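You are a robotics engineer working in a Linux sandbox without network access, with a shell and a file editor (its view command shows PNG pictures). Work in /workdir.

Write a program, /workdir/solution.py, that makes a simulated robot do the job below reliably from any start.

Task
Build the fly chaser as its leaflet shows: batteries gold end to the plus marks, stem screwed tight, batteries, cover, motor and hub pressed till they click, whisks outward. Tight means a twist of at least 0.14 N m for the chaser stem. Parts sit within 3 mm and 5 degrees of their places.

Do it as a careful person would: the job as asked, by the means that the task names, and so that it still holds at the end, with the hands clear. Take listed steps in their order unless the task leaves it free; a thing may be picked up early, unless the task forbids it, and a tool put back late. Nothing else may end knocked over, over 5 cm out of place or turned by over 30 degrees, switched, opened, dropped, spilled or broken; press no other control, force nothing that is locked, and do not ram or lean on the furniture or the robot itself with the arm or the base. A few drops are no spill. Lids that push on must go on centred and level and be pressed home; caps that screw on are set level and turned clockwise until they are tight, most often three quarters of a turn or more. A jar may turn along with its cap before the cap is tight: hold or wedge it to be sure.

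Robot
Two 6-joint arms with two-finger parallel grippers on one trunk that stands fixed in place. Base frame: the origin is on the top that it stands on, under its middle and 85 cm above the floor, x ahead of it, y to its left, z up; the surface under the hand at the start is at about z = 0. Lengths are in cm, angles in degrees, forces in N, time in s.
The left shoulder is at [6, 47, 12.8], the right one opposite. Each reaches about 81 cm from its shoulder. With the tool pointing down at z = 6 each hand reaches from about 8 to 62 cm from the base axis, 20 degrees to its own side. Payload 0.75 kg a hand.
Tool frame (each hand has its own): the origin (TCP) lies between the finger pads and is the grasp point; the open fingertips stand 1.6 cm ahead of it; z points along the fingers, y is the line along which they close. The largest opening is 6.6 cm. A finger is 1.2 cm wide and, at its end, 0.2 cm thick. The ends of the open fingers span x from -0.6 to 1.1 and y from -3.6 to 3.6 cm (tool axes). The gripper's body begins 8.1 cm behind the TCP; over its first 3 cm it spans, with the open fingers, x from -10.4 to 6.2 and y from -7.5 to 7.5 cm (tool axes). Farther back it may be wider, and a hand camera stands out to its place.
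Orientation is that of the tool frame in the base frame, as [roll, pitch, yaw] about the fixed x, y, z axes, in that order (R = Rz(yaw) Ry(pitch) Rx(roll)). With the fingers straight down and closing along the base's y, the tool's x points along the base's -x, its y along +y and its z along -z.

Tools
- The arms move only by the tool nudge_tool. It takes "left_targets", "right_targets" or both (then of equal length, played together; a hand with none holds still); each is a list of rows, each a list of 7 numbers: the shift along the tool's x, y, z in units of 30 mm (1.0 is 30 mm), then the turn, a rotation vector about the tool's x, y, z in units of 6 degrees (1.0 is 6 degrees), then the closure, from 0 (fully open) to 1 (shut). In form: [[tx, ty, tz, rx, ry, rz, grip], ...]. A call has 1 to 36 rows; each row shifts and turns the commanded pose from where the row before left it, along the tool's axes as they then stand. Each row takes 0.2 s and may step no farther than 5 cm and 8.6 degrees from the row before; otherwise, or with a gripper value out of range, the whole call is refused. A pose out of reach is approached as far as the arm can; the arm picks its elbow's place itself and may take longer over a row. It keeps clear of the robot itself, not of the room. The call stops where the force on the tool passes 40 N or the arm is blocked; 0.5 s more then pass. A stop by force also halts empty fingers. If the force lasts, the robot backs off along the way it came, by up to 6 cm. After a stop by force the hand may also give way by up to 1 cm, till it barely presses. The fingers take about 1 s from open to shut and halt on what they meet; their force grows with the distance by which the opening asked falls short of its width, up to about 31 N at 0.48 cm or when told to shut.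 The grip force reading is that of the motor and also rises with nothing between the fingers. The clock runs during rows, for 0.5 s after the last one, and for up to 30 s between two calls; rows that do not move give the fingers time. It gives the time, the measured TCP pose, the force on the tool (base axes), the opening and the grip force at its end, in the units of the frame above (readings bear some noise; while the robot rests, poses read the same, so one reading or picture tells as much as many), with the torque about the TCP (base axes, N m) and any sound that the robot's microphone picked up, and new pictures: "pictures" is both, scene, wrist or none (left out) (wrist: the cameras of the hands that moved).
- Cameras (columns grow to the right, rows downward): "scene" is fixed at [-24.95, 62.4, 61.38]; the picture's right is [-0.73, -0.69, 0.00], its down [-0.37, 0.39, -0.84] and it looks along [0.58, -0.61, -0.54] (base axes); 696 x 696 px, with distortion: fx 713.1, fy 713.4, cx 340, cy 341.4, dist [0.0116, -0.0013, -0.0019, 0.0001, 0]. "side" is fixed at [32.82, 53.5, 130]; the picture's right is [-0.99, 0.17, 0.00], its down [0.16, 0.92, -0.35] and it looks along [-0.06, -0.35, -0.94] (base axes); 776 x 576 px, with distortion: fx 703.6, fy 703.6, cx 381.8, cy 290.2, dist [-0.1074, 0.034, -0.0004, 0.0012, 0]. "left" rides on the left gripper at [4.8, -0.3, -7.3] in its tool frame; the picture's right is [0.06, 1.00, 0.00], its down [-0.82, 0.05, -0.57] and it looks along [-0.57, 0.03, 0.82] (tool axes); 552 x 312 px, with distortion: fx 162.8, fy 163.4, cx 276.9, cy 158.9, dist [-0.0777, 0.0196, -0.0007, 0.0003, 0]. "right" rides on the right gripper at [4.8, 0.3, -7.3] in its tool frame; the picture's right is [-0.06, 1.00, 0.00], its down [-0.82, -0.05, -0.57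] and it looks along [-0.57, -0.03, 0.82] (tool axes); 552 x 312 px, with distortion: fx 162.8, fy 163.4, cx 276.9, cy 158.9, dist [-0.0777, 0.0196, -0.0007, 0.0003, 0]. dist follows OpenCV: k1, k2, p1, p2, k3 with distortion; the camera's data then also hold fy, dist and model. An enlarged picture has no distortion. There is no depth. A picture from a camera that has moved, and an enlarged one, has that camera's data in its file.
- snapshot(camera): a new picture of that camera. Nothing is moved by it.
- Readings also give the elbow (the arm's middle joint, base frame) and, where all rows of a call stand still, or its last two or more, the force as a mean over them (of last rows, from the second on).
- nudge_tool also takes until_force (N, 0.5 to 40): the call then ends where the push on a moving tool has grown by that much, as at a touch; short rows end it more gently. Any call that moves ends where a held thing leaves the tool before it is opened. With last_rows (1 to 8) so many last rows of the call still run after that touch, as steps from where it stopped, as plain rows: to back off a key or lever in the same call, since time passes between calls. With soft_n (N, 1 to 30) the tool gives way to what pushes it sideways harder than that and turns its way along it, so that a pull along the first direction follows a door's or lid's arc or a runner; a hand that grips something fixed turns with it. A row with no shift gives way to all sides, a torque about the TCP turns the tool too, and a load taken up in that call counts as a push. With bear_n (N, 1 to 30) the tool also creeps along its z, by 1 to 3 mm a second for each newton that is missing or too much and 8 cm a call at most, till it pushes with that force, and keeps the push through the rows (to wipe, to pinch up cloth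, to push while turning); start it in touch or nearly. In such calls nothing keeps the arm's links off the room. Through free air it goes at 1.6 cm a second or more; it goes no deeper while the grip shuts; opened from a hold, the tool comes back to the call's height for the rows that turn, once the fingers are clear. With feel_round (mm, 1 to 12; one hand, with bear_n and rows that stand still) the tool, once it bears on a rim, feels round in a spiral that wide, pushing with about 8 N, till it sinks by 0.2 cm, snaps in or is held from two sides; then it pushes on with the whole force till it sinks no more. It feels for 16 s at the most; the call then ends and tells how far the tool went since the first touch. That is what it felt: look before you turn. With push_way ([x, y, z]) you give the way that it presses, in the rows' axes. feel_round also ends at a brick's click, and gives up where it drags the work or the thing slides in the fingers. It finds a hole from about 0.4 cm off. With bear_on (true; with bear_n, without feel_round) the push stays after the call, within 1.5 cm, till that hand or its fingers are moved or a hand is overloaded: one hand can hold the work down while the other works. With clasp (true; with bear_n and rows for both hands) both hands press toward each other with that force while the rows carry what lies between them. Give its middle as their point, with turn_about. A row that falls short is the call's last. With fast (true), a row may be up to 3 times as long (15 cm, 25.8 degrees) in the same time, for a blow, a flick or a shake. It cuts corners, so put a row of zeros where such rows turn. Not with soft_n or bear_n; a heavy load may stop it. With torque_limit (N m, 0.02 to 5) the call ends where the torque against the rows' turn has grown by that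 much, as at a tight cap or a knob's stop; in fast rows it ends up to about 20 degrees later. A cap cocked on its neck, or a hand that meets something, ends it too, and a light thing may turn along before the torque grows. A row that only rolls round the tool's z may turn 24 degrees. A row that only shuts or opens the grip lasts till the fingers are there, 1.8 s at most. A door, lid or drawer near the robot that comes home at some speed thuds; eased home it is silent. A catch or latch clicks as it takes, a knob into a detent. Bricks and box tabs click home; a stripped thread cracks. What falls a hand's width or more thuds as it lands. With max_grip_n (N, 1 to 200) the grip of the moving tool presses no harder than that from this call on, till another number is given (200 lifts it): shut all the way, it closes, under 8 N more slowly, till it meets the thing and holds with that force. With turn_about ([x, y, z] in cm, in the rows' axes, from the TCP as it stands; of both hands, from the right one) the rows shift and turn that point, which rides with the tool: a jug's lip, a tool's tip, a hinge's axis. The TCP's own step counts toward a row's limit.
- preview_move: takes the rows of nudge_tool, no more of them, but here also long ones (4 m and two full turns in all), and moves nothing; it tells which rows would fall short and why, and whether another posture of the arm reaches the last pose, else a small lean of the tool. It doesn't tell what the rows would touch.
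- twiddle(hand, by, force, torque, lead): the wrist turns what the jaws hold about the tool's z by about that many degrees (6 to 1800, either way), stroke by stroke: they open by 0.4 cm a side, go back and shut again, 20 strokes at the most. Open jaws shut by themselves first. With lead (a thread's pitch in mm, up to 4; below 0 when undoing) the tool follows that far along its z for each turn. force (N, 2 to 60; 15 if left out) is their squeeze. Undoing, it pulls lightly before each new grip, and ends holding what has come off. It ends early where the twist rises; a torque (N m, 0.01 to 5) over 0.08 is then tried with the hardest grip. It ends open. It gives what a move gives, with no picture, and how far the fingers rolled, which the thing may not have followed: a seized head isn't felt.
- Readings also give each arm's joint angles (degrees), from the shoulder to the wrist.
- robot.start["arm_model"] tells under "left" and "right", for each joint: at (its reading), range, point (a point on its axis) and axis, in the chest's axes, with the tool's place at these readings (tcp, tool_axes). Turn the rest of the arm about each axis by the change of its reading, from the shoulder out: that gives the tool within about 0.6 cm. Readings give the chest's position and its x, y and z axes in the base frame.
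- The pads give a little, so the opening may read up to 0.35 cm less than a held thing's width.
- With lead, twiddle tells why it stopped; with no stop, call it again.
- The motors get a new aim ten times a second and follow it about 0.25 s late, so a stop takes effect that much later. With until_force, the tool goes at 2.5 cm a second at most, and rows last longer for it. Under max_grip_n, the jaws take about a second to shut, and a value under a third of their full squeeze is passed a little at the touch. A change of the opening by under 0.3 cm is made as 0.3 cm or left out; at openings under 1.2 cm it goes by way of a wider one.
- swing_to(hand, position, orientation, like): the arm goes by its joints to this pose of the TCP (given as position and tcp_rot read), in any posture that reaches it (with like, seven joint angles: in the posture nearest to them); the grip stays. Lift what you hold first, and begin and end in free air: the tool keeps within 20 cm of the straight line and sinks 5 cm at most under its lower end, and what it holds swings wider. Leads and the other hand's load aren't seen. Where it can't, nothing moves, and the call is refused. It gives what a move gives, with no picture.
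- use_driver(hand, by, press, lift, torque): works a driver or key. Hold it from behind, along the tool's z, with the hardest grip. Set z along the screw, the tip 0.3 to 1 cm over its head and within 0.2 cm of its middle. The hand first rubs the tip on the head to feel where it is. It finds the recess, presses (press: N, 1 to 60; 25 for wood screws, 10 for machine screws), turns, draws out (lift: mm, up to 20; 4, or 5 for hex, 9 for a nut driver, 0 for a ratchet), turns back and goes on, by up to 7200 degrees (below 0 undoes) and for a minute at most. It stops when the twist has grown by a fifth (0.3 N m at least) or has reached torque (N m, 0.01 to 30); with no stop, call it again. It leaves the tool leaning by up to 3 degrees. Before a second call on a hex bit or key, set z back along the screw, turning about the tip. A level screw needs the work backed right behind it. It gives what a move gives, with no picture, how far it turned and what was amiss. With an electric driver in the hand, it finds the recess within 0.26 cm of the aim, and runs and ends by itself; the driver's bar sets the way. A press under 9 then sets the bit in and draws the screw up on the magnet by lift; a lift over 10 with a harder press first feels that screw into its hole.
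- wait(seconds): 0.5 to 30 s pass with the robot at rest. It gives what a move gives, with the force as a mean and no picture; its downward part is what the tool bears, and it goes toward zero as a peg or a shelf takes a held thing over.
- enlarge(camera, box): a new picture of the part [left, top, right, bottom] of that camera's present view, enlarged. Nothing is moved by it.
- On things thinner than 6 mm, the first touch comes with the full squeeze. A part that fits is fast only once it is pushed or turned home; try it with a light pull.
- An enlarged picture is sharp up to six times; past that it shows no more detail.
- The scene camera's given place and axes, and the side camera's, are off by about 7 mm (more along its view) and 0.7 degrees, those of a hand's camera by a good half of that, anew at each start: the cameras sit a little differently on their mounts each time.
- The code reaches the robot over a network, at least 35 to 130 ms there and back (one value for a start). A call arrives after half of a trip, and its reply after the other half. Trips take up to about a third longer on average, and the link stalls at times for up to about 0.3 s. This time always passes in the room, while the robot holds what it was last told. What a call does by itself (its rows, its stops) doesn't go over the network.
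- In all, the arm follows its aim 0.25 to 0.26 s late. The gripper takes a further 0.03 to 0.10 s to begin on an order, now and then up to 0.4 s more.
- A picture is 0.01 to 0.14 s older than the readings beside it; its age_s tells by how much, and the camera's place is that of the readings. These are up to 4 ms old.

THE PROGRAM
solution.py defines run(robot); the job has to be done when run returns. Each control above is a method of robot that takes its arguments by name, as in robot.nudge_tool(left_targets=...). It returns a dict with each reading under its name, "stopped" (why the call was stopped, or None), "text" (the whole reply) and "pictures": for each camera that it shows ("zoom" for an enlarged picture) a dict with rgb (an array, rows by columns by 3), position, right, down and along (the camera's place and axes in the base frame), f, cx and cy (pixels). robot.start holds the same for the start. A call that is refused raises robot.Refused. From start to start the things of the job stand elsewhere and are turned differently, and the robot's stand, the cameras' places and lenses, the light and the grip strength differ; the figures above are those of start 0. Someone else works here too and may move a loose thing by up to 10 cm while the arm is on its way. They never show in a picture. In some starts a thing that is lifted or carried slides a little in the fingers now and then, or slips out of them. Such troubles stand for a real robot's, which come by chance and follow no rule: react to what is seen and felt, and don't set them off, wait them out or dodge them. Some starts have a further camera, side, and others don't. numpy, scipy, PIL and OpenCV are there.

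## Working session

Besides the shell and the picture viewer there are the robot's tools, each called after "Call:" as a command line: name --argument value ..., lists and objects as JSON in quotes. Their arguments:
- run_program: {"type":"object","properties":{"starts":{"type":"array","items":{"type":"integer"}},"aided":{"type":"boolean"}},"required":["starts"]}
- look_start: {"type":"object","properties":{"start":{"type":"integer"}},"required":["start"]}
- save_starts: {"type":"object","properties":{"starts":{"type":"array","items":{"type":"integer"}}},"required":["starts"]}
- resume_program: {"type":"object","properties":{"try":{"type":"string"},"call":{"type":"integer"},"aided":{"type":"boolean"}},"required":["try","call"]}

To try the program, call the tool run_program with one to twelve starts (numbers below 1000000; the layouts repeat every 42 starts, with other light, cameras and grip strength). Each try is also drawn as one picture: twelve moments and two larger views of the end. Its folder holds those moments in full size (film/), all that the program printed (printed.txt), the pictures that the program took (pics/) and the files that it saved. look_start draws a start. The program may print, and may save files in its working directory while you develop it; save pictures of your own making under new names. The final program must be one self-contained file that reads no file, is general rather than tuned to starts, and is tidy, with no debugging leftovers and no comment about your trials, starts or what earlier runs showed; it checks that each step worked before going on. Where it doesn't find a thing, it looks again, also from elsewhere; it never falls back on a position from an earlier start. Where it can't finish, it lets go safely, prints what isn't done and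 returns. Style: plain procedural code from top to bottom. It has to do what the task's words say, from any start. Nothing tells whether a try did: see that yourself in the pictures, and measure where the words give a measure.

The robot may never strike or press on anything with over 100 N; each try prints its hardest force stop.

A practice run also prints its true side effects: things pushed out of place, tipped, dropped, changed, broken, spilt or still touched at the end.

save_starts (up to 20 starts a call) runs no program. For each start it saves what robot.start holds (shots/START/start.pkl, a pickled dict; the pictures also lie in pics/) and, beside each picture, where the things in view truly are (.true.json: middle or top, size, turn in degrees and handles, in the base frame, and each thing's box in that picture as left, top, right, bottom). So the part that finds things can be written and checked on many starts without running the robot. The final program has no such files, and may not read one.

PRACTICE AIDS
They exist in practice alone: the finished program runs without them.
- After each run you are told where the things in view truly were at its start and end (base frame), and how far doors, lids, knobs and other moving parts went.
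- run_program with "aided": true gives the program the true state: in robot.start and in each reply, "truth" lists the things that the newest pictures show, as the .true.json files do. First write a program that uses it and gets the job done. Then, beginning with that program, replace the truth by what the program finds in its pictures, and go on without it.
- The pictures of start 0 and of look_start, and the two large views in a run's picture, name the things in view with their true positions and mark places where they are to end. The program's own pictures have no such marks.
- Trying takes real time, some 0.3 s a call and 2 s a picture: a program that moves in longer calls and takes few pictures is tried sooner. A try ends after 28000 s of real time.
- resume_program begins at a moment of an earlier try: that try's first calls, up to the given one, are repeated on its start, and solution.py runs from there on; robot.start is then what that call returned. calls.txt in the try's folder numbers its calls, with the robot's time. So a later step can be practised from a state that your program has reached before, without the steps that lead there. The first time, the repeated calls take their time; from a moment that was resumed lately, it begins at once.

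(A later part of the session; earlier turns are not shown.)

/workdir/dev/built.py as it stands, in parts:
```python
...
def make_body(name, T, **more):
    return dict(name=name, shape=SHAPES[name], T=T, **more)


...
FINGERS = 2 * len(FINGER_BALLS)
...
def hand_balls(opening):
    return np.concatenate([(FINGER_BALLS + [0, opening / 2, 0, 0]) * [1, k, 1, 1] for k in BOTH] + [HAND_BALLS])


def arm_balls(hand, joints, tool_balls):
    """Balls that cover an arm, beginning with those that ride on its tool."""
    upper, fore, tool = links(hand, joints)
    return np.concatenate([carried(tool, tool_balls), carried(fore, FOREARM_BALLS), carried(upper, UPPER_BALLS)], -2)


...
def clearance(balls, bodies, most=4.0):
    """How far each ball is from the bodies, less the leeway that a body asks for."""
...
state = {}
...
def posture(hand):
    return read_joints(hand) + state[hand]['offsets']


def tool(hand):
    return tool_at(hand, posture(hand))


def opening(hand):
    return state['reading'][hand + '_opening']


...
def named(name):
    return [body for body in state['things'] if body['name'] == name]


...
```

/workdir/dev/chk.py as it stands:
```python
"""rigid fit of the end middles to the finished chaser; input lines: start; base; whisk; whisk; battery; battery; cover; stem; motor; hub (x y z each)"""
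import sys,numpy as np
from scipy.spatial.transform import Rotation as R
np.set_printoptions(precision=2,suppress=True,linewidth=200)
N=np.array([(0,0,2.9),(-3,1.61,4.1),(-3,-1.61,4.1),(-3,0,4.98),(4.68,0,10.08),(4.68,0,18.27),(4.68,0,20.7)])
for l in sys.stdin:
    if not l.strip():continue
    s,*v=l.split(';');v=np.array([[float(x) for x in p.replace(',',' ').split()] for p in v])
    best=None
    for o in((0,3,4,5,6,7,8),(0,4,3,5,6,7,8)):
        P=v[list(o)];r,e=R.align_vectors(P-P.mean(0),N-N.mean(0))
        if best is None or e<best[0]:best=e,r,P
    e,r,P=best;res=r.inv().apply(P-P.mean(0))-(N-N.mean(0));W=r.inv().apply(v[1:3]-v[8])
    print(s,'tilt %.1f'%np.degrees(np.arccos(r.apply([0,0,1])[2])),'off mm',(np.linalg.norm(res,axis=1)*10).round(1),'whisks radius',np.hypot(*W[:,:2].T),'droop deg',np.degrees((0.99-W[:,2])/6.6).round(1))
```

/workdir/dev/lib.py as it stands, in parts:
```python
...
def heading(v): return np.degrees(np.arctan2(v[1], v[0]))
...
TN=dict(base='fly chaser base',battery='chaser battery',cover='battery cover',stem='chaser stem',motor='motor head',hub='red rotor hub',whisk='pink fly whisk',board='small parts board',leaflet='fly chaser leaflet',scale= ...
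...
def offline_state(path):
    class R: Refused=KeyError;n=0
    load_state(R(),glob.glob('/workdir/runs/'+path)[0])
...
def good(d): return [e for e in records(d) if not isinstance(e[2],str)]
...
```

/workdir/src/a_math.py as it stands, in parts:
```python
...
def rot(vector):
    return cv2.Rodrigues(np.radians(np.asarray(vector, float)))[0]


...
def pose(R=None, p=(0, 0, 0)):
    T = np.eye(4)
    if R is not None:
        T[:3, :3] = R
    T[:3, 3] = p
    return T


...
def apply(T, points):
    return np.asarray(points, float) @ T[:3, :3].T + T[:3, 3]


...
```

Call:
run_program --starts '[815134,895036,655880,553905,857619,143677]'

```text
start 815134: the program ran to its end; ended at 1398 s after 1215 calls; force stops 0; side effects: none; picture: runs/075_start815134/film.png
truly, at the start (base frame, cm): fly chaser base middle [22.4, 10.7, 2.8], turned -10.0 degrees; pink fly whisk middle [32.2, 27.4, 2.4], turned -90.0 degrees; pink fly whisk middle [41.1, 21.3, 2.0], turned 91.0 degrees; chaser battery middle [26.7, 36.0, 1.5], turned -78.0 degrees; chaser battery middle [24.6, 22.0, 1.9], turned -90.0 degrees; battery cover middle [28.9, -9.3, 2.8], turned -3.0 degrees; chaser stem middle [37.7, -9.0, 7.5], turned 90.0 degrees; motor head middle [39.4, -22.9, 2.4], turned -166.0 degrees; red rotor hub middle [27.8, -27.3, 1.0], turned 165.0 degrees; market dial scale pan middle [56.9, 29.7, 20.3], slid to 0.0 (shut 0.0, open 1.6); small parts board middle [32.2, 6.0, 1.6], turned -90.0 degrees; market dial scale middle [56.6, 29.7, 8.5], turned -84.0 degrees; fly chaser leaflet middle [58.8, -4.8, 13.3], turned -90.0 degrees; label printer print button middle [51.0, 44.5, 7.8], slid to -0.0 (shut 0.0, open 0.2); cookie can lid middle [26.5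, 43.5, 0.2], turned 90.0 degrees; order card middle [28.0, -32.0, 0.0], turned -90.0 degrees
truly, at the end (base frame, cm): fly chaser base middle [22.3, 10.9, 2.8], turned -10.0 degrees; pink fly whisk middle [17.5, 9.4, 21.1], turned -174.0 degrees; pink fly whisk middle [34.8, 11.1, 21.7], turned 5.0 degrees; chaser battery middle [19.5, 13.0, 3.9], turned -11.0 degrees; chaser battery middle [19.0, 9.9, 3.9], turned -10.0 degrees; battery cover middle [19.2, 11.4, 4.7], turned 171.0 degrees; chaser stem middle [26.6, 10.2, 10.1], turned 39.0 degrees; motor head middle [26.3, 10.2, 18.2], turned -103.0 degrees; red rotor hub middle [26.2, 10.2, 20.7], turned -174.0 degrees; cookie can lid middle [26.5, 43.5, 0.2], turned 90.0 degrees; order card middle [28.0, -32.0, 0.0], turned -90.0 degrees; empty cookie can middle [27.0, 54.0, 5.0], turned 90.0 degrees; wafer rolls bag middle [32.0, -48.9, 1.3]; cookie can lid middle [27.0, 65.0, 10.2], turned 90.0 degrees; market dial scale pan middle [56.9, 29.7, 20.3], slid to 0.0 (shut 0.0, open 1.6); impulse bag sealer press arm middle [55.0, -41.4, 13.2], turned to -24.0 degrees (shut -24.0, open 0.0)
truly, parts that move: market dial scale pan slides from 0 (shut) to 16 (open) mm: 0 at the start, 0 to 0 on the way, 0 at the end; label printer print button slides from 0 (shut) to 2 (open) mm: -0 at the start, -0 to -0 on the way, -0 at the end; impulse bag sealer press arm turns from -24 (shut) to 0 (open) degrees: -24 at the start, -24 to -24 on the way, -24 at the end; impulse bag sealer film dial turns from 0 (shut) to 90 (open) degrees: 0 at the start, 0 to 0 on the way, 0 at the end; label printer roll cover turns from 0 (shut) to 100 (open) degrees: -0 at the start, -0 to -0 on the way, -0 at the end
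whisk: the whisk has slid in the fingers
whisk: the fingers missed the whisk
whisk: the whisk has slid in the fingers

start 895036: the program ran to its end; ended at 1065 s after 978 calls; force stops 0; side effects: none; picture: runs/075_start895036/film.png
truly, at the start (base frame, cm): fly chaser base middle [35.7, 0.1, 2.9], turned -98.0 degrees; pink fly whisk middle [28.5, 20.4, 1.2], turned -82.0 degrees; pink fly whisk middle [20.5, 27.4, 0.8], turned 111.0 degrees; chaser battery middle [14.2, 19.7, 0.7], turned 53.0 degrees; chaser battery middle [44.8, 28.5, 0.7], turned 92.0 degrees; battery cover middle [22.6, -19.3, 2.8], turned 176.0 degrees; chaser stem middle [37.7, -14.0, 7.5], turned 90.0 degrees; motor head middle [42.2, -27.7, 2.4], turned 94.0 degrees; red rotor hub middle [30.8, -27.5, 1.6], turned 91.0 degrees; small parts board middle [32.2, 1.0, 1.6], turned -90.0 degrees; market dial scale pan middle [57.9, 25.0, 20.3], slid to 0.0 (shut 0.0, open 1.6); fly chaser leaflet middle [58.0, -7.3, 13.3], turned -87.0 degrees; market dial scale middle [57.6, 25.0, 8.5], turned -96.0 degrees; order card middle [28.0, -37.0, 0.0], turned -90.0 degrees; cookie can lid middle [26.5, 38.5, 0.2], turned 90.0 degrees; label printer print button middle [51.0, 39.5, 7.8], slid to -0.0 (shut 0.0, open 0.2)
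truly, at the end (base frame, cm): fly chaser base middle [35.5, -0.1, 2.9], turned -100.0 degrees; pink fly whisk middle [36.7, -13.1, 21.4], turned -77.0 degrees; pink fly whisk middle [32.7, 3.8, 21.5], turned 103.0 degrees; chaser battery middle [34.5, 3.1, 4.1], turned -101.0 degrees; chaser battery middle [37.6, 2.7, 4.2], turned -100.0 degrees; battery cover middle [36.1, 2.8, 5.0], turned -101.0 degrees; chaser stem middle [34.7, -4.7, 10.1], turned -11.0 degrees; motor head middle [34.7, -4.7, 18.3], turned -139.0 degrees; red rotor hub middle [34.7, -4.7, 20.7], turned -77.0 degrees; empty cookie can middle [27.0, 49.0, 5.0], turned 90.0 degrees; cookie can lid middle [26.5, 38.5, 0.2], turned 90.0 degrees; cookie can lid middle [27.0, 60.0, 10.2], turned 90.0 degrees; order card middle [28.0, -37.0, 0.0], turned -90.0 degrees; wafer rolls bag middle [31.9, -53.9, 1.3]; cashew cookie middle [27.0, 60.0, 4.3], turned 90.0 degrees; full cookie can middle [27.0, 60.0, 5.0], turned 90.0 degrees
truly, parts that move: market dial scale pan slides from 0 (shut) to 16 (open) mm: 0 at the start, 0 to 0 on the way, 0 at the end; label printer print button slides from 0 (shut) to 2 (open) mm: -0 at the start, -0 to -0 on the way, -0 at the end; label printer roll cover turns from 0 (shut) to 100 (open) degrees: -0 at the start, -0 to -0 on the way, -0 at the end; impulse bag sealer press arm turns from -24 (shut) to 0 (open) degrees: -24 at the start, -24 to -24 on the way, -24 at the end

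start 655880: the program ran to its end; ended at 1135 s after 1091 calls; force stops 0; side effects: none; picture: runs/075_start655880/film.png
truly, at the start (base frame, cm): fly chaser base middle [16.2, 9.8, 2.8], turned 32.0 degrees; pink fly whisk middle [27.2, 27.3, 2.4], turned -90.0 degrees; pink fly whisk middle [33.7, 27.3, 2.4], turned -90.0 degrees; chaser battery middle [17.4, 27.4, 1.5], turned -32.0 degrees; chaser battery middle [22.3, 22.7, 1.5], turned -105.0 degrees; battery cover middle [25.1, -11.3, 2.8], turned -95.0 degrees; chaser stem middle [32.7, -9.0, 7.5], turned 90.0 degrees; motor head middle [34.4, 7.8, 2.4], turned -116.0 degrees; red rotor hub middle [23.2, -24.3, 1.6], turned 36.0 degrees; market dial scale pan middle [51.2, 29.1, 20.3], slid to 0.0 (shut 0.0, open 1.6); market dial scale middle [50.8, 29.2, 8.5], turned -97.0 degrees; fly chaser leaflet middle [51.2, -3.7, 13.3], turned -90.0 degrees; label printer print button middle [46.0, 44.5, 7.8], slid to -0.0 (shut 0.0, open 0.2); small parts board middle [27.2, 6.0, 1.6], turned -90.0 degrees; label printer roll cover middle [53.3, 47.0, 10.4], turned to -0.0 degrees (shut 0.0, open 100.0); label printer middle [48.3, 47.0, 5.1], turned -90.0 degrees
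truly, at the end (base frame, cm): fly chaser base middle [16.1, 10.2, 2.8], turned 34.0 degrees; pink fly whisk middle [19.3, 4.1, 21.5], turned -85.0 degrees; pink fly whisk middle [17.8, 21.4, 21.4], turned 95.0 degrees; chaser battery middle [12.6, 9.9, 3.7], turned 34.0 degrees; chaser battery middle [14.4, 7.2, 3.8], turned 34.0 degrees; battery cover middle [13.4, 8.5, 4.6], turned -146.0 degrees; chaser stem middle [19.4, 12.8, 10.2], turned -9.0 degrees; motor head middle [18.8, 12.8, 18.3], turned -173.0 degrees; red rotor hub middle [18.6, 12.8, 20.8], turned -85.0 degrees; cookie can lid middle [21.5, 43.5, 0.2], turned 90.0 degrees; order card middle [23.0, -32.0, 0.0], turned -90.0 degrees; market dial scale pan middle [51.2, 29.1, 20.3], slid to 0.0 (shut 0.0, open 1.6); empty cookie can middle [22.0, 54.0, 5.0], turned 90.0 degrees; impulse bag sealer press arm middle [50.0, -41.4, 13.2], turned to -24.0 degrees (shut -24.0, open 0.0); wafer rolls bag middle [26.9, -48.9, 1.3]; label printer print button middle [46.0, 44.5, 7.8], slid to -0.0 (shut 0.0, open 0.2)
truly, parts that move: market dial scale pan slides from 0 (shut) to 16 (open) mm: 0 at the start, 0 to 0 on the way, 0 at the end; label printer print button slides from 0 (shut) to 2 (open) mm: -0 at the start, -0 to -0 on the way, -0 at the end; label printer roll cover turns from 0 (shut) to 100 (open) degrees: -0 at the start, -0 to -0 on the way, -0 at the end; impulse bag sealer press arm turns from -24 (shut) to 0 (open) degrees: -24 at the start, -24 to -24 on the way, -24 at the end; impulse bag sealer film dial turns from 0 (shut) to 90 (open) degrees: 0 at the start, 0 to 0 on the way, 0 at the end

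start 553905: the program ran to its end; ended at 1084 s after 960 calls; force stops 0; side effects: none; picture: runs/075_start553905/film.png
truly, at the start (base frame, cm): fly chaser base middle [22.2, 8.1, 2.9], turned -61.0 degrees; pink fly whisk middle [32.7, 27.2, 2.4], turned -90.0 degrees; pink fly whisk middle [44.3, 27.9, 1.8], turned -118.0 degrees; chaser battery middle [19.7, 37.8, 0.7], turned 71.0 degrees; chaser battery middle [36.9, 31.3, 1.5], turned 104.0 degrees; battery cover middle [23.6, -9.1, 2.8], turned 150.0 degrees; chaser stem middle [38.5, -9.1, 7.5], turned 90.0 degrees; motor head middle [40.5, -18.9, 2.4], turned -180.0 degrees; red rotor hub middle [34.5, -20.4, 1.6], turned -19.0 degrees; market dial scale pan middle [57.0, 27.2, 20.3], slid to 0.0 (shut 0.0, open 1.6); small parts board middle [32.9, 5.9, 1.6], turned -90.0 degrees; fly chaser leaflet middle [57.3, -4.4, 13.3], turned -89.0 degrees; market dial scale middle [56.7, 27.2, 8.5], turned -89.0 degrees; label printer print button middle [51.0, 44.5, 7.8], slid to -0.0 (shut 0.0, open 0.2); cookie can lid middle [26.5, 43.5, 0.2], turned 90.0 degrees; label printer roll cover middle [58.3, 47.0, 10.4], turned to -0.0 degrees (shut 0.0, open 100.0)
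truly, at the end (base frame, cm): fly chaser base middle [22.3, 8.3, 2.9], turned -61.0 degrees; pink fly whisk middle [22.3, -4.1, 21.4], turned -104.0 degrees; pink fly whisk middle [26.6, 12.7, 21.4], turned 75.0 degrees; chaser battery middle [22.2, 11.7, 4.1], turned -61.0 degrees; chaser battery middle [19.5, 10.1, 4.2], turned -61.0 degrees; battery cover middle [20.8, 10.9, 5.0], turned -61.0 degrees; chaser stem middle [24.5, 4.3, 10.1], turned -152.0 degrees; motor head middle [24.5, 4.3, 18.3], turned -63.0 degrees; red rotor hub middle [24.5, 4.3, 20.7], turned 75.0 degrees; cookie can lid middle [26.5, 43.5, 0.2], turned 90.0 degrees; order card middle [28.0, -32.0, 0.0], turned -90.0 degrees; empty cookie can middle [27.0, 54.0, 5.0], turned 90.0 degrees; wafer rolls bag middle [32.0, -48.9, 1.3]; cookie can lid middle [27.0, 65.0, 10.2], turned 90.0 degrees; label printer print button middle [51.0, 44.5, 7.8], slid to -0.0 (shut 0.0, open 0.2); impulse bag sealer press arm middle [55.0, -41.4, 13.2], turned to -24.0 degrees (shut -24.0, open 0.0)
truly, parts that move: market dial scale pan slides from 0 (shut) to 16 (open) mm: 0 at the start, 0 to 0 on the way, 0 at the end; label printer print button slides from 0 (shut) to 2 (open) mm: -0 at the start, -0 to -0 on the way, -0 at the end; label printer roll cover turns from 0 (shut) to 100 (open) degrees: -0 at the start, -0 to -0 on the way, -0 at the end; impulse bag sealer press arm turns from -24 (shut) to 0 (open) degrees: -24 at the start, -24 to -24 on the way, -24 at the end; impulse bag sealer film dial turns from 0 (shut) to 90 (open) degrees: 0 at the start, 0 to 0 on the way, 0 at the end

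start 857619: the program ran to its end; ended at 1595 s after 1455 calls; force stops 3, the hardest at 43 N; side effects: dial scale was pushed out of place; picture: runs/075_start857619/film.png
truly, at the start (base frame, cm): fly chaser base middle [22.3, 16.8, 2.9], turned 123.0 degrees; pink fly whisk middle [31.5, 34.1, 2.4], turned -102.0 degrees; pink fly whisk middle [45.9, 40.4, 1.2], turned -95.0 degrees; chaser battery middle [34.6, 52.6, 0.7], turned -32.0 degrees; chaser battery middle [14.8, 31.3, 0.7], turned 105.0 degrees; battery cover middle [26.0, 1.9, 2.8], turned 81.0 degrees; chaser stem middle [37.7, 1.0, 7.5], turned 90.0 degrees; motor head middle [41.9, -2.7, 2.4], turned 121.0 degrees; red rotor hub middle [29.5, -6.6, 1.6], turned -179.0 degrees; impulse bag sealer film dial middle [49.9, -49.5, 5.6], turned to 0.0 degrees (shut 0.0, open 90.0); wafer rolls bag middle [31.9, -38.9, 1.3]; impulse bag sealer press arm middle [55.0, -31.4, 13.2], turned to -24.0 degrees (shut -24.0, open 0.0); market dial scale pan middle [55.2, 40.2, 20.3], slid to 0.0 (shut 0.0, open 1.6); impulse bag sealer middle [50.0, -35.0, 4.3], turned -90.0 degrees; label printer print button middle [51.0, 54.5, 7.8], slid to -0.0 (shut 0.0, open 0.2); cookie can lid middle [26.5, 53.5, 0.2], turned 90.0 degrees
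truly, at the end (base frame, cm): fly chaser base middle [21.7, 16.8, 2.9], turned 123.0 degrees; pink fly whisk middle [11.5, 24.6, 21.4], turned 153.0 degrees; pink fly whisk middle [26.9, 16.7, 21.4], turned -27.0 degrees; chaser battery middle [22.0, 13.4, 4.1], turned 124.0 degrees; chaser battery middle [24.7, 15.1, 4.1], turned 124.0 degrees; battery cover middle [23.4, 14.3, 5.0], turned -57.0 degrees; chaser stem middle [19.2, 20.6, 10.1], turned -66.0 degrees; motor head middle [19.2, 20.6, 18.3], turned 8.0 degrees; red rotor hub middle [19.2, 20.6, 20.7], turned 153.0 degrees; market dial scale pan middle [50.3, 33.9, 20.7], slid to -0.0 (shut 0.0, open 1.6); wafer rolls bag middle [31.9, -38.9, 1.3]; market dial scale middle [49.3, 33.8, 9.0], turned -78.0 degrees; cookie can lid middle [26.5, 53.5, 0.2], turned 90.0 degrees; order card middle [28.0, -22.0, 0.0], turned -90.0 degrees; impulse bag sealer press arm middle [55.0, -31.4, 13.2], turned to -24.0 degrees (shut -24.0, open 0.0); small parts board middle [31.5, 16.1, 1.6], turned -88.0 degrees
truly, parts that move: impulse bag sealer film dial turns from 0 (shut) to 90 (open) degrees: 0 at the start, 0 to 0 on the way, 0 at the end; impulse bag sealer press arm turns from -24 (shut) to 0 (open) degrees: -24 at the start, -24 to -24 on the way, -24 at the end; market dial scale pan slides from 0 (shut) to 16 (open) mm: 0 at the start, -1.8 to 9.7 on the way, -0 at the end; label printer print button slides from 0 (shut) to 2 (open) mm: -0 at the start, -0 to -0 on the way, -0 at the end; label printer roll cover turns from 0 (shut) to 100 (open) degrees: -0 at the start, -0 to -0 on the way, -0 at the end
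motor: the motor is not where it should be
motor: the motor is not where it should be
hub: the hub is not where it was seen
hub: the hub is not where it should be
whisk: there is no place to lay the whisk down
whisk: the whisk has slid in the fingers

start 143677: the program ran to its end; ended at 963 s after 917 calls; force stops 0; side effects: none; picture: runs/075_start143677/film.png
truly, at the start (base frame, cm): fly chaser base middle [25.2, 15.4, 2.9], turned 58.0 degrees; pink fly whisk middle [19.6, 44.6, 0.5], turned 68.0 degrees; pink fly whisk middle [41.6, 47.4, 0.4], turned -5.0 degrees; chaser battery middle [27.2, 44.2, 1.5], turned -86.0 degrees; chaser battery middle [33.0, 37.8, 1.5], turned 39.0 degrees; battery cover middle [26.2, 0.5, 2.8], turned -90.0 degrees; chaser stem middle [37.7, 1.0, 7.5], turned 90.0 degrees; motor head middle [41.2, 7.4, 2.4], turned -96.0 degrees; red rotor hub middle [28.2, -12.2, 1.6], turned -87.0 degrees; impulse bag sealer film dial middle [49.9, -49.5, 5.6], turned to 0.0 degrees (shut 0.0, open 90.0); wafer rolls bag middle [31.9, -38.9, 1.3]; impulse bag sealer press arm middle [55.0, -31.4, 13.2], turned to -24.0 degrees (shut -24.0, open 0.0); impulse bag sealer middle [50.0, -35.0, 4.3], turned -90.0 degrees; ribbon reel middle [47.0, -65.0, 1.1], turned 90.0 degrees; market dial scale pan middle [60.1, 39.6, 20.3], slid to 0.0 (shut 0.0, open 1.6); order card middle [28.0, -22.0, 0.0], turned -90.0 degrees
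truly, at the end (base frame, cm): fly chaser base middle [25.2, 15.5, 2.9], turned 58.0 degrees; pink fly whisk middle [21.3, 13.5, 21.4], turned -136.0 degrees; pink fly whisk middle [33.9, 25.4, 21.4], turned 44.0 degrees; chaser battery middle [22.3, 13.8, 4.1], turned 59.0 degrees; chaser battery middle [25.0, 12.1, 4.1], turned 59.0 degrees; battery cover middle [23.7, 13.0, 5.0], turned -122.0 degrees; chaser stem middle [27.6, 19.4, 10.1], turned 87.0 degrees; motor head middle [27.6, 19.4, 18.3], turned 27.0 degrees; red rotor hub middle [27.6, 19.4, 20.7], turned 44.0 degrees; wafer rolls bag middle [31.9, -38.9, 1.3]; cookie can lid middle [26.5, 53.5, 0.2], turned 90.0 degrees; order card middle [28.0, -22.0, 0.0], turned -90.0 degrees; impulse bag sealer press arm middle [55.0, -31.4, 13.2], turned to -24.0 degrees (shut -24.0, open 0.0); market dial scale pan middle [60.1, 39.6, 20.3], slid to 0.0 (shut 0.0, open 1.6); small parts board middle [32.2, 16.1, 1.6], turned -90.0 degrees; empty cookie can middle [27.0, 64.0, 5.0], turned 90.0 degrees
truly, parts that move: impulse bag sealer film dial turns from 0 (shut) to 90 (open) degrees: 0 at the start, 0 to 0 on the way, 0 at the end; impulse bag sealer press arm turns from -24 (shut) to 0 (open) degrees: -24 at the start, -24 to -24 on the way, -24 at the end; market dial scale pan slides from 0 (shut) to 16 (open) mm: 0 at the start, 0 to 0 on the way, 0 at the end; label printer print button slides from 0 (shut) to 2 (open) mm: -0 at the start, -0 to -0 on the way, -0 at the end; label printer roll cover turns from 0 (shut) to 100 (open) degrees: -0 at the start, -0 to -0 on the way, -0 at the end
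```

View /workdir/runs/075_start857619/film.png

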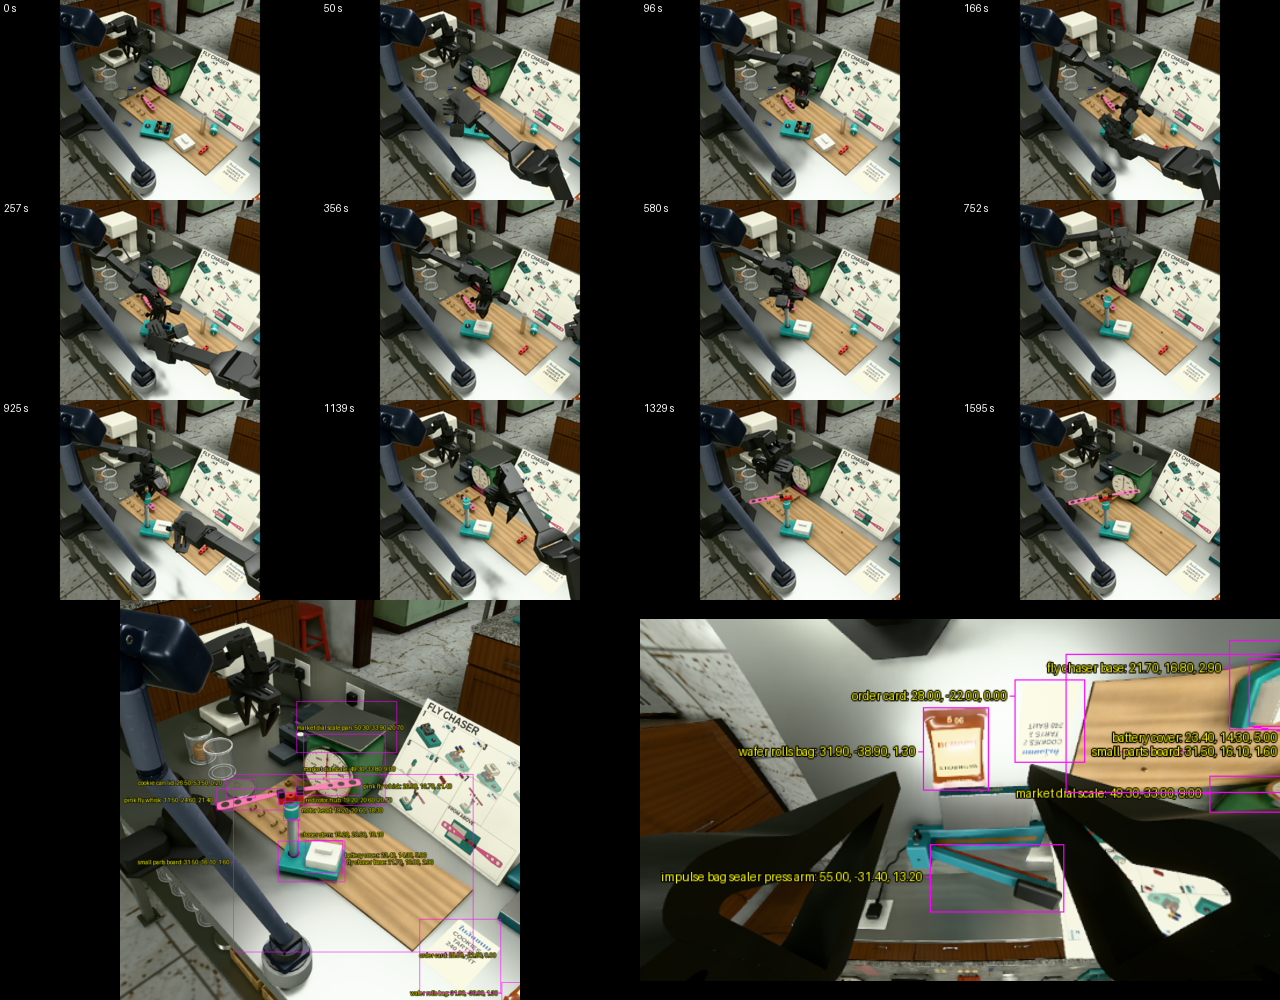

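```bash
cd /workdir && cat >> dev/fin.txt <<'E'
815134; 22.3, 10.9, 2.8; 17.5, 9.4, 21.1; 34.8, 11.1, 21.7; 19.5, 13.0, 3.9; 19.0, 9.9, 3.9; 19.2, 11.4, 4.7; 26.6, 10.2, 10.1; 26.3, 10.2, 18.2; 26.2, 10.2, 20.7
895036; 35.5, -0.1, 2.9; 36.7, -13.1, 21.4; 32.7, 3.8, 21.5; 34.5, 3.1, 4.1; 37.6, 2.7, 4.2; 36.1, 2.8, 5.0; 34.7, -4.7, 10.1; 34.7, -4.7, 18.3; 34.7, -4.7, 20.7
655880; 16.1, 10.2, 2.8; 19.3, 4.1, 21.5; 17.8, 21.4, 21.4; 12.6, 9.9, 3.7; 14.4, 7.2, 3.8; 13.4, 8.5, 4.6; 19.4, 12.8, 10.2; 18.8, 12.8, 18.3; 18.6, 12.8, 20.8
553905; 22.3, 8.3, 2.9; 22.3, -4.1, 21.4; 26.6, 12.7, 21.4; 22.2, 11.7, 4.1; 19.5, 10.1, 4.2; 20.8, 10.9, 5.0; 24.5, 4.3, 10.1; 24.5, 4.3, 18.3; 24.5, 4.3, 20.7
857619; 21.7, 16.8, 2.9; 11.5, 24.6, 21.4; 26.9, 16.7, 21.4; 22.0, 13.4, 4.1; 24.7, 15.1, 4.1; 23.4, 14.3, 5.0; 19.2, 20.6, 10.1; 19.2, 20.6, 18.3; 19.2, 20.6, 20.7
143677; 25.2, 15.5, 2.9; 21.3, 13.5, 21.4; 33.9, 25.4, 21.4; 22.3, 13.8, 4.1; 25.0, 12.1, 4.1; 23.7, 13.0, 5.0; 27.6, 19.4, 10.1; 27.6, 19.4, 18.3; 27.6, 19.4, 20.7
E
python3 dev/chk.py < dev/fin.txt | tail -6; cat > dev/seq.py <<'E'
import sys
L=[l.split() for l in open(f'/workdir/runs/{sys.argv[1]}/calls.txt')]
s=''.join({'swing_to':'S','wait':'w','enlarge':'E','nudge_tool':'.'}.get(l[3],'?') for l in L)
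for i in range(0,len(s),100):print(i,L[i][1],s[i:i+100])
E
python3 dev/seq.py 075_start857619; ls runs/075_start857619/film
```

```text
815134 tilt 2.1 off mm [0.7 0.5 0.8 0.4 0.2 0.9 0.3] whisks radius [8.72 8.68] droop deg [2.4 2.6]
895036 tilt 0.2 off mm [0.5 1.3 0.6 0.9 0.2 0.1 0.2] whisks radius [8.64 8.73] droop deg [2.5 1.6]
655880 tilt 4.3 off mm [0.7 0.3 0.2 0.5 0.1 0.6 0.2] whisks radius [8.73 8.63] droop deg [3.  2.9]
553905 tilt 0.3 off mm [0.2 0.2 1.4 0.3 0.7 0.3 0.5] whisks radius [8.69 8.66] droop deg [2.8 2.3]
857619 tilt 0.3 off mm [0.3 0.3 0.4 0.6 0.6 0.1 0.3] whisks radius [8.68 8.63] droop deg [2.9 2.2]
143677 tilt 0.4 off mm [0.2 0.3 0.2 0.9 0.7 0.2 0.4] whisks radius [8.63 8.7 ] droop deg [2. 3.]
0 1.4 SwESwE.SwEESwEESwEESwEESwEESS.SwEESwEESwEESwEESwEESwEESwEESwEESwEESSwEESSwEESSSwEESwEESwEESwEESwEESw
100 83.2 EE.SwESwE.S.wE..............wESwE.wE.SSSSSSwEE..wEE...........wEE..........SSS.SwESwE.SSwESwE.SS.wE.
200 213.0 ...........wESSSwE.wE.SSwEE.wEE..........wEE.........SS.SwESwE.SwESwE.S.wE.............wEESSwEE.wE.S
300 310.5 SSSwEE.wE...wEE..........wEE.................S.SwESwE.SwESwE.SS.wE..............wEESSwEE.wE.SSSwEE.w
400 418.2 E.SSSwEE.........wEE....SS.SSwESwE.S.wE.............................................................
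500 587.0 .SwESSwE.SwESwES.SSwESwE.SS.wE.............wESSwE.wE.SwEE...wEE...........................wEE.......
600 684.9 .SS.SwESwE.S.wE...............................SwESSwE..SwESSwE.SwESwE.S.wE.............wESwE.wE.SSSw
700 794.3 EE..wEE...........wEE.......SSS.SwESwE.SS.wE...................................SwESwE..SwESwE.SwESwE
800 898.3 .SS.wE..........wESwE.wE.SSSSwEE.wEE............wEE.........SSS.SwESwE.SS.wE........................
900 991.1 ........SwESwE.S.wE.............................SwESSwESS.SSwESwESS.SS.wE....SwESwES.SSwESwE..SS.SwE
1000 1107.0 SwE.SwEESwEESwEESwEESwEESS.SwEESwEESwEESwEESwEE.SwESwESS.SS.wE............wESSwE.wE.SSwEE.wEE.......
1100 1197.1 ....wEE......SS.SwESwE.S.wE.....................SwESwE.SwESSwE.SS.wE.............wEESSwEE.wE.SSSwEE.
1200 1300.6 wE.SwEE......wEE........SS.SwESwE.SSwESwE.SS.wE................wEE.S.wE.wESSS....SSwESwEEE..wE.wESSS
1300 1427.0 SSSSwEE...SSwESwEEE.SwESwESSSSwEE.SwESwE....wE..............SSwEE.SwEE.SSSwESwE.SS.wE............SwE
1400 1542.6 ESSwEE.wE.SSwEE.wEE...............wEE......SS.SwESwE..S
00_0s.png
01_50s.png
02_96s.png
03_166s.png
04_257s.png
05_356s.png
06_580s.png
07_752s.png
08_925s.png
09_1139s.png
10_1329s.png
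11_1595s.png
```

```bash
cd /workdir; sed -n 1235,1320p runs/075_start857619/calls.txt | tr '\n' ';' | sed 's/nudge_tool/n/g;s/swing_to/S/g'; echo; ls runs/075_start857619/pics | grep png | sort -n | tail -62 | tr '\n' ' '; cat dev/mont.py | head -30; grep -n "def mont" -A8 dev/shapes_p.py
```

```text
1235 1333.0 s S;1236 1334.5 s S;1237 1335.6 s wait;1238 1335.7 s enlarge;1239 1337.4 s S;1240 1338.5 s wait;1241 1338.5 s enlarge;1242 1353.8 s n;1243 1354.8 s S;1244 1356.8 s S;1245 1357.8 s n;1246 1358.8 s wait;1247 1358.9 s enlarge;1248 1359.9 s n;1249 1360.7 s n;1250 1361.5 s n;1251 1362.2 s n;1252 1363.0 s n;1253 1363.8 s n;1254 1364.6 s n;1255 1365.4 s n;1256 1366.2 s n;1257 1366.9 s n;1258 1367.7 s n;1259 1368.5 s n;1260 1369.3 s n;1261 1370.1 s n;1262 1371.2 s n;1263 1372.8 s n;1264 1373.9 s wait;1265 1374.0 s enlarge;1266 1374.1 s enlarge;1267 1375.2 s n;1268 1377.1 s S;1269 1379.4 s n;1270 1380.5 s wait;1271 1380.6 s enlarge;1272 1384.7 s n;1273 1385.7 s wait;1274 1385.8 s enlarge;1275 1387.7 s S;1276 1389.1 s S;1277 1390.5 s S;1278 1395.5 s n;1279 1396.9 s n;1280 1398.5 s n;1281 1399.3 s n;1282 1400.7 s S;1283 1402.0 s S;1284 1403.1 s wait;1285 1403.1 s enlarge;1286 1405.7 s S;1287 1406.8 s wait;1288 1406.9 s enlarge;1289 1407.3 s enlarge;1290 1407.4 s enlarge;1291 1408.5 s n;1292 1413.8 s n;1293 1414.9 s wait;1294 1415.0 s enlarge;1295 1416.6 s n;1296 1417.7 s wait;1297 1417.7 s enlarge;1298 1419.5 s S;1299 1420.9 s S;1300 1422.2 s S;1301 1427.0 s S;1302 1428.4 s S;1303 1430.5 s S;1304 1432.2 s S;1305 1433.2 s wait;1306 1433.3 s enlarge;1307 1433.4 s enlarge;1308 1435.1 s n;1309 1436.5 s n;1310 1437.3 s n;1311 1438.6 s S;1312 1439.8 s S;1313 1440.9 s wait;1314 1440.9 s enlarge;1315 1443.1 s S;1316 1444.1 s wait;1317 1444.2 s enlarge;1318 1444.6 s enlarge;1319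 1444.7 s enlarge;1320 1445.8 s n;
1221_zoom.png 1227_zoom.png 1242_zoom.png 1243_zoom.png 1247_zoom.png 1248_zoom.png 1251_zoom.png 1257_zoom.png 1258_zoom.png 1261_zoom.png 1265_zoom.png 1266_zoom.png 1274_zoom.png 1275_zoom.png 1289_zoom.png 1293_zoom.png 1298_zoom.png 1301_zoom.png 1307_zoom.png 1325_zoom.png 1326_zoom.png 1331_zoom.png 1334_zoom.png 1346_zoom.png 1349_zoom.png 1350_zoom.png 1351_zoom.png 1355_zoom.png 1358_zoom.png 1367_zoom.png 1368_zoom.png 1375_zoom.png 1378_zoom.png 1379_zoom.png 1380_zoom.png 1384_zoom.png 1387_zoom.png 1393_zoom.png 1394_zoom.png 1398_zoom.png 1401_zoom.png 1408_zoom.png 1426_zoom.png 1427_zoom.png 1431_zoom.png 1432_zoom.png 1438_zoom.png 1441_zoom.png 1447_zoom.png 1462_zoom.png 1463_zoom.png 1467_zoom.png 1468_zoom.png 1471_zoom.png 1477_zoom.png 1478_zoom.png 1481_zoom.png 1482_zoom.png 1499_zoom.png 1500_zoom.png 1512_zoom.png 1515_zoom.png import sys,cv2,numpy as np,os
# usage: mont.py out cols width files...
out,cols,w=sys.argv[1],int(sys.argv[2]),int(sys.argv[3])
ims=[]
for f in sys.argv[4:]:
    im=cv2.imread(f)
    if im is None: continue
    im=cv2.resize(im,(w,int(im.shape[0]*w/im.shape[1])),interpolation=cv2.INTER_AREA if w<im.shape[1] else cv2.INTER_CUBIC)
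    cv2.putText(im,'/'.join(f.split('/')[-3:]).replace('pics/','').replace('.png','')[-34:],(3,12),0,0.42,(0,255,255),1)
    ims.append(im)
rows=[]
for i in range(0,len(ims),cols):
    r=ims[i:i+cols]; h=max(a.shape[0] for a in r)
    r=[np.pad(a,((0,h-a.shape[0]),(0,0),(0,0))) for a in r]
    r+= [np.zeros_like(r[0])]*(cols-len(r))
    rows.append(np.hstack(r))
cv2.imwrite(out,np.vstack(rows))
47:def mont(ims,cols,out,w=None):
48-    if w: ims=[cv2.resize(i,(w,int(i.shape[0]*w/i.shape[1])),interpolation=cv2.INTER_AREA) for i in ims]
49-    H=max(i.shape[0] for i in ims);W=max(i.shape[1] for i in ims)
50-    ims=[np.pad(i,((0,H-i.shape[0]),(0,W-i.shape[1]),(0,0))) for i in ims]
51-    ims+= [ims[0]*0]*((-len(ims))%cols)
52-    cv2.imwrite(out,np.vstack([np.hstack(ims[i:i+cols]) for i in range(0,len(ims),cols)]))
53-def fit_dims(build,par,free,obs,iters=4,width=5,sig=0.15):
54-    """obs: list of (views, body, others); refines par and the body poses together"""
55-    par=dict(par); p0=dict(par)
```

```bash
cd /workdir && P=runs/075_start857619/pics; python3 dev/mont.py /tmp/a.png 4 400 $(for n in 1298 1301 1307 1325 1326 1331 1334 1346 1349 1351 1355 1358 1367 1368 1375 1378; do echo $P/${n}_zoom.png; done)
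```

```text
(no output)
```

View /tmp/a.png

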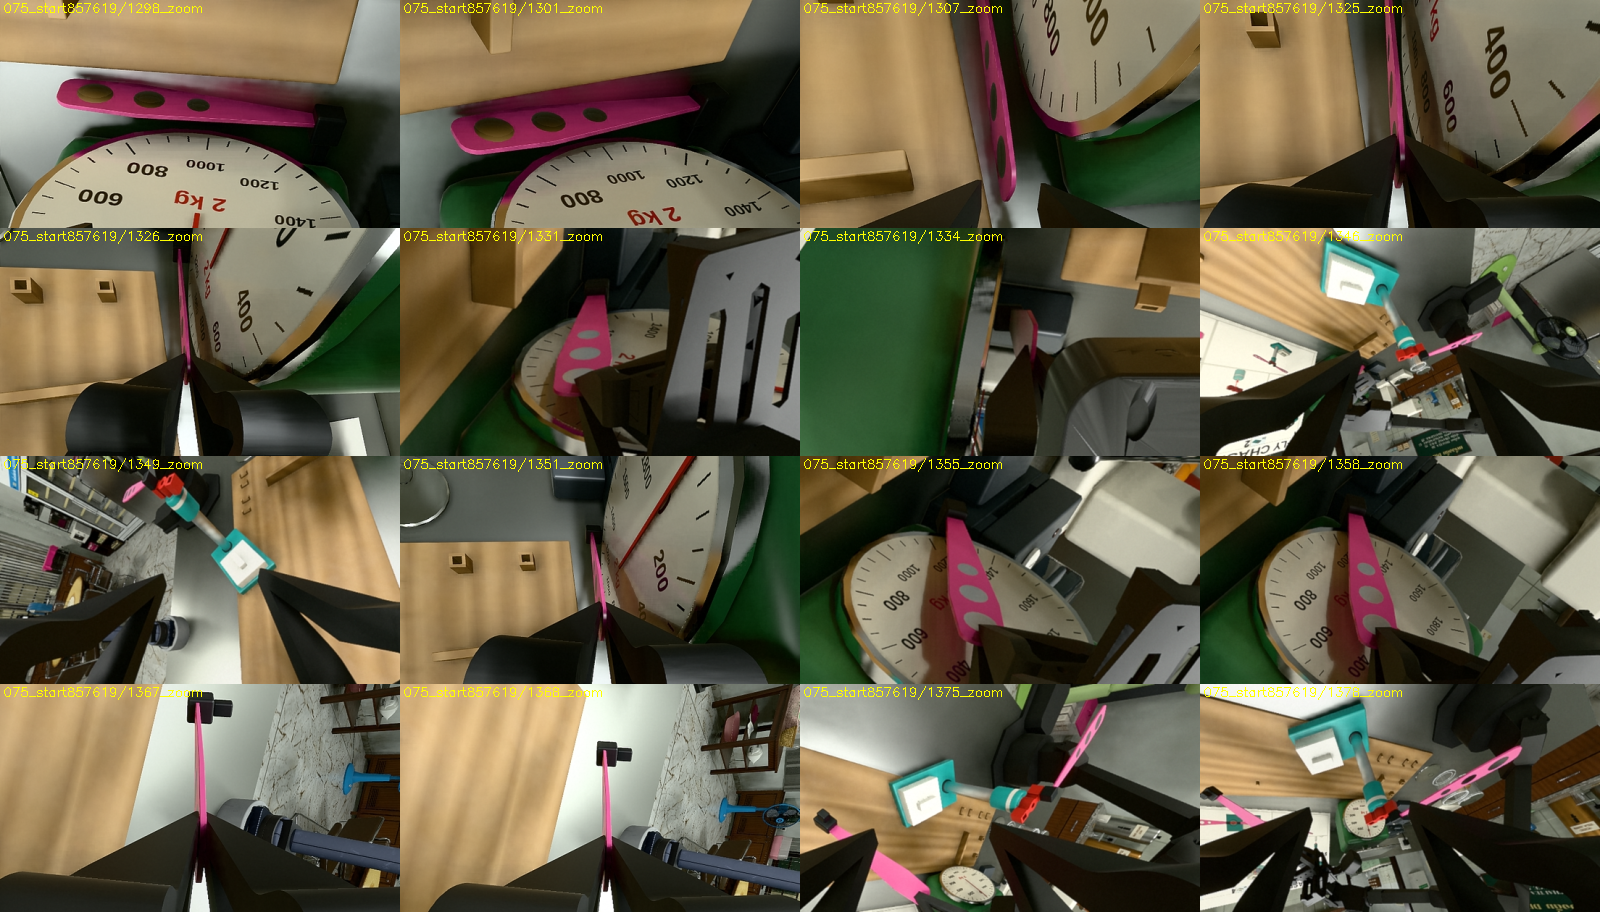

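```bash
cd /workdir && cat > dev/sc.py <<'E'
exec(open('/workdir/dev/lib.py').read())
d=sys.argv[1];a,b=int(sys.argv[3]),int(sys.argv[4])
offline_state(d+'/'+sys.argv[2]);L=good('/workdir/runs/'+d)
sc=named('scale')[0];th=L[0][2].get('truth',[])
t=[t for e in L[:a] for t in e[2].get('truth',[]) if t['name']==TN['scale']][-1]
true=make_body('scale',pose(rot((t['yaw']+90)*Z),[*t['centre'][:2],0]))
print('model',sc['T'][:3,3],heading(sc['T'][:3,0]),'true',true['T'][:3,3],heading(true['T'][:3,0]),t['size'], 'board',named('board')[0]['T'][:3,3], [t['centre'] for t in th if t['name']==TN['board']])
h=sys.argv[5] if len(sys.argv)>5 else 'left'
for n in range(a,b):
    k,kw,r=L[n]
    if 'left_position' not in r:
        print(n,k,[(t['centre'],t['yaw'],t['tilt']) for t in r.get('truth',[]) if t['name']==TN['scale']]);continue
    state['reading']=r
    B=arm_balls(h,posture(h),hand_balls(opening(h)))
    c=clearance(B,[sc]);c2=clearance(B,[true]);i=FINGERS+c[FINGERS:].argmin()
    print(n,k[:5],tool(h)[:3,3],tool(h)[:3,2],'fing %.2f/%.2f rest %.2f/%.2f'%(c[:FINGERS].min(),c2[:FINGERS].min(),c[FINGERS:].min(),c2[FINGERS:].min()),'ball',i-FINGERS,apply(inv(sc['T']),B[i,:3]),'F',np.array(r[h+'_force']),r['stopped'] or '')
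E
python3 dev/sc.py 073_start5859 ck_0873_whisk_home.pkl 880 916
```

```text
model [55.16 40.15  0.37] -3.7515040103911135 true [54.8 40.2  0. ] -4.0 [17.0, 16.7, 17.0] board [33.95 16.07 -0.5 ] []
880 wait [40.95 31.45 15.48] [ 0.62  0.2  -0.76] fing 3.31/3.15 rest 4.00/4.00 ball 0 [-14.51 -15.48  24.71] F [-5.3  5.7 -1.5] 
881 enlarge [([54.8, 40.2, 8.5], -94.0, 0)]
882 nudge [41.   31.3  15.57] [ 0.62  0.2  -0.76] fing 3.83/3.64 rest 4.00/4.00 ball 0 [-14.45 -15.58  24.82] F [-5.   4.5 -1.4] 
883 swing [32.41 25.26  7.62] [-0.05  0.2  -0.98] fing 4.00/4.00 rest 4.00/4.00 ball 0 [-17.81 -23.32  15.35] F [-6.3  5.2 -0.4] 
884 swing [44.43 29.26  6.91] [ 0.07  0.69 -0.72] fing 2.55/2.52 rest 4.00/4.00 ball 0 [-16.15 -18.61  12.69] F [-8.7  6.9  0.7] 
885 nudge [44.73 31.17  4.89] [ 0.06  0.69 -0.72] fing 1.47/1.36 rest 3.29/3.25 ball 19 [ -9.72 -11.63  13.86] F [ 1.4 -1.3  3.2] 
886 wait [44.67 31.21  4.78] [ 0.06  0.7  -0.72] fing 1.49/1.41 rest 3.30/3.26 ball 19 [ -9.78 -11.62  13.74] F [ 0.5 -1.6  3.7] 
887 enlarge [([54.8, 40.2, 8.5], -94.0, 0)]
888 nudge [44.74 32.76  4.25] [ 0.06  0.66 -0.75] fing 0.43/0.34 rest 1.89/2.07 ball 19 [-9.86 -9.63 13.29] F [ 8.4 -6.5 -2.7] 
889 nudge [44.74 32.85  4.18] [ 0.06  0.66 -0.75] fing 0.41/0.29 rest 1.76/1.93 ball 19 [-9.87 -9.51 13.23] F [ 8.2 -8.  -3. ] 
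890 nudge [44.73 32.87  4.13] [ 0.07  0.66 -0.75] fing 0.42/0.31 rest 1.70/1.88 ball 19 [-9.89 -9.47 13.19] F [ 7.3 -8.7 -2.5] 
891 nudge [44.76 32.9   4.08] [ 0.07  0.66 -0.75] fing 0.42/0.32 rest 1.65/1.83 ball 19 [-9.89 -9.45 13.13] F [ 6.4 -8.2 -1.9] 
892 nudge [44.77 32.94  4.07] [ 0.08  0.66 -0.75] fing 0.39/0.30 rest 1.64/1.82 ball 19 [-9.91 -9.45 13.12] F [ 5.1 -8.1 -1.2] 
893 nudge [44.8  33.01  3.98] [ 0.08  0.66 -0.75] fing 0.38/0.30 rest 1.56/1.73 ball 19 [-9.9  -9.4  13.02] F [ 5.2 -8.2 -1.4] 
894 nudge [44.83 33.04  3.93] [ 0.08  0.66 -0.75] fing 0.38/0.30 rest 1.50/1.68 ball 19 [-9.89 -9.37 12.97] F [ 3.5 -8.   0.1] 
895 nudge [44.81 33.1   3.82] [ 0.09  0.66 -0.75] fing 0.40/0.31 rest 1.39/1.57 ball 19 [-9.92 -9.3  12.87] F [ 4.3 -7.8 -0.3] 
896 nudge [44.8  33.25  3.76] [ 0.09  0.66 -0.74] fing 0.33/0.21 rest 1.28/1.45 ball 19 [-9.95 -9.2  12.79] F [ 4.6 -8.6  0.8] 
897 nudge [44.81 33.41  3.64] [ 0.09  0.66 -0.74] fing 0.27/0.10 rest 1.09/1.26 ball 19 [-9.95 -9.05 12.67] F [ 3.6 -8.3  0.5] 
898 nudge [44.83 33.4   3.63] [ 0.09  0.66 -0.74] fing 0.28/0.11 rest 1.08/1.26 ball 19 [-9.95 -9.05 12.66] F [ 2.2 -8.5  1.5] 
899 nudge [44.84 33.52  3.49] [ 0.09  0.66 -0.74] fing 0.24/0.04 rest 0.91/1.08 ball 19 [-9.96 -8.93 12.53] F [ 3.  -8.1  1.6] 
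900 nudge [44.85 33.69  3.31] [ 0.09  0.66 -0.74] fing 0.18/-0.04 rest 0.72/0.84 ball 19 [-9.96 -8.75 12.35] F [ 2.  -8.1  2. ] 
901 nudge [44.88 33.7   3.28] [ 0.1   0.66 -0.74] fing 0.19/-0.05 rest 0.70/0.82 ball 19 [-9.94 -8.74 12.32] F [ 0.9 -6.9  2.9] 
902 nudge [44.9  33.88  3.15] [ 0.1   0.66 -0.74] fing 0.06/-0.14 rest 0.60/0.59 ball 19 [-9.94 -8.55 12.19] F [ 0.7 -6.8  1.4] 
903 nudge [44.94 34.    3.04] [ 0.1   0.66 -0.74] fing -0.04/-0.21 rest 0.51/0.42 ball 19 [-9.92 -8.41 12.08] F [ 1.1 -7.2  3.4] 
904 nudge [45.15 34.68  3.05] [ 0.09  0.67 -0.74] fing -0.76/-0.78 rest 0.20/-0.04 ball 19 [-9.79 -7.77 12.08] F [ 2.6 -4.7  2. ] 
905 nudge [45.02 34.74  6.38] [ 0.07  0.66 -0.75] fing -0.79/-1.07 rest 1.44/1.27 ball 19 [-9.69 -7.65 15.42] F [-2.5 -0.3 -8.1] 
906 wait [45.04 34.76  6.44] [ 0.07  0.66 -0.75] fing -0.80/-1.09 rest 1.46/1.25 ball 19 [-9.66 -7.63 15.48] F [-2.  -0.7 -9.6] 
907 enlarge [([55.6, 40.9, 8.5], -94.0, 0)]
908 enlarge [([55.6, 40.9, 8.5], -94.0, 0)]
909 swing [33.61 41.11 16.19] [-0.27  0.94 -0.22] fing 4.00/4.00 rest 3.09/2.87 ball 13 [-13.08  -7.85  14.96] F [ 6.9 -4.8 -3.9] 
910 swing [34.13 18.48 23.07] [ 0.05  0.   -1.  ] fing 4.00/4.00 rest 4.00/4.00 ball 0 [-25.37 -20.71  32.  ] F [-0.4  0.9 -3.8] 
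911 swing [28.55 -2.06 21.07] [ 0.29 -0.6  -0.74] fing 4.00/4.00 rest 4.00/4.00 ball 0 [-30.81 -36.04  24.2 ] F [ 1.1 -1.6  3. ] 
912 wait [28.54 -2.07 21.03] [ 0.29 -0.6  -0.74] fing 4.00/4.00 rest 4.00/4.00 ball 0 [-30.82 -36.05  24.15] F [ 1.1 -1.5  3.2] 
913 enlarge []
914 enlarge []
915 nudge [28.53 -2.05 20.99] [ 0.29 -0.6  -0.75] fing 4.00/4.00 rest 4.00/4.00 ball 0 [-30.83 -36.04  24.12] F [ 0.  -0.3  3.6] 
```

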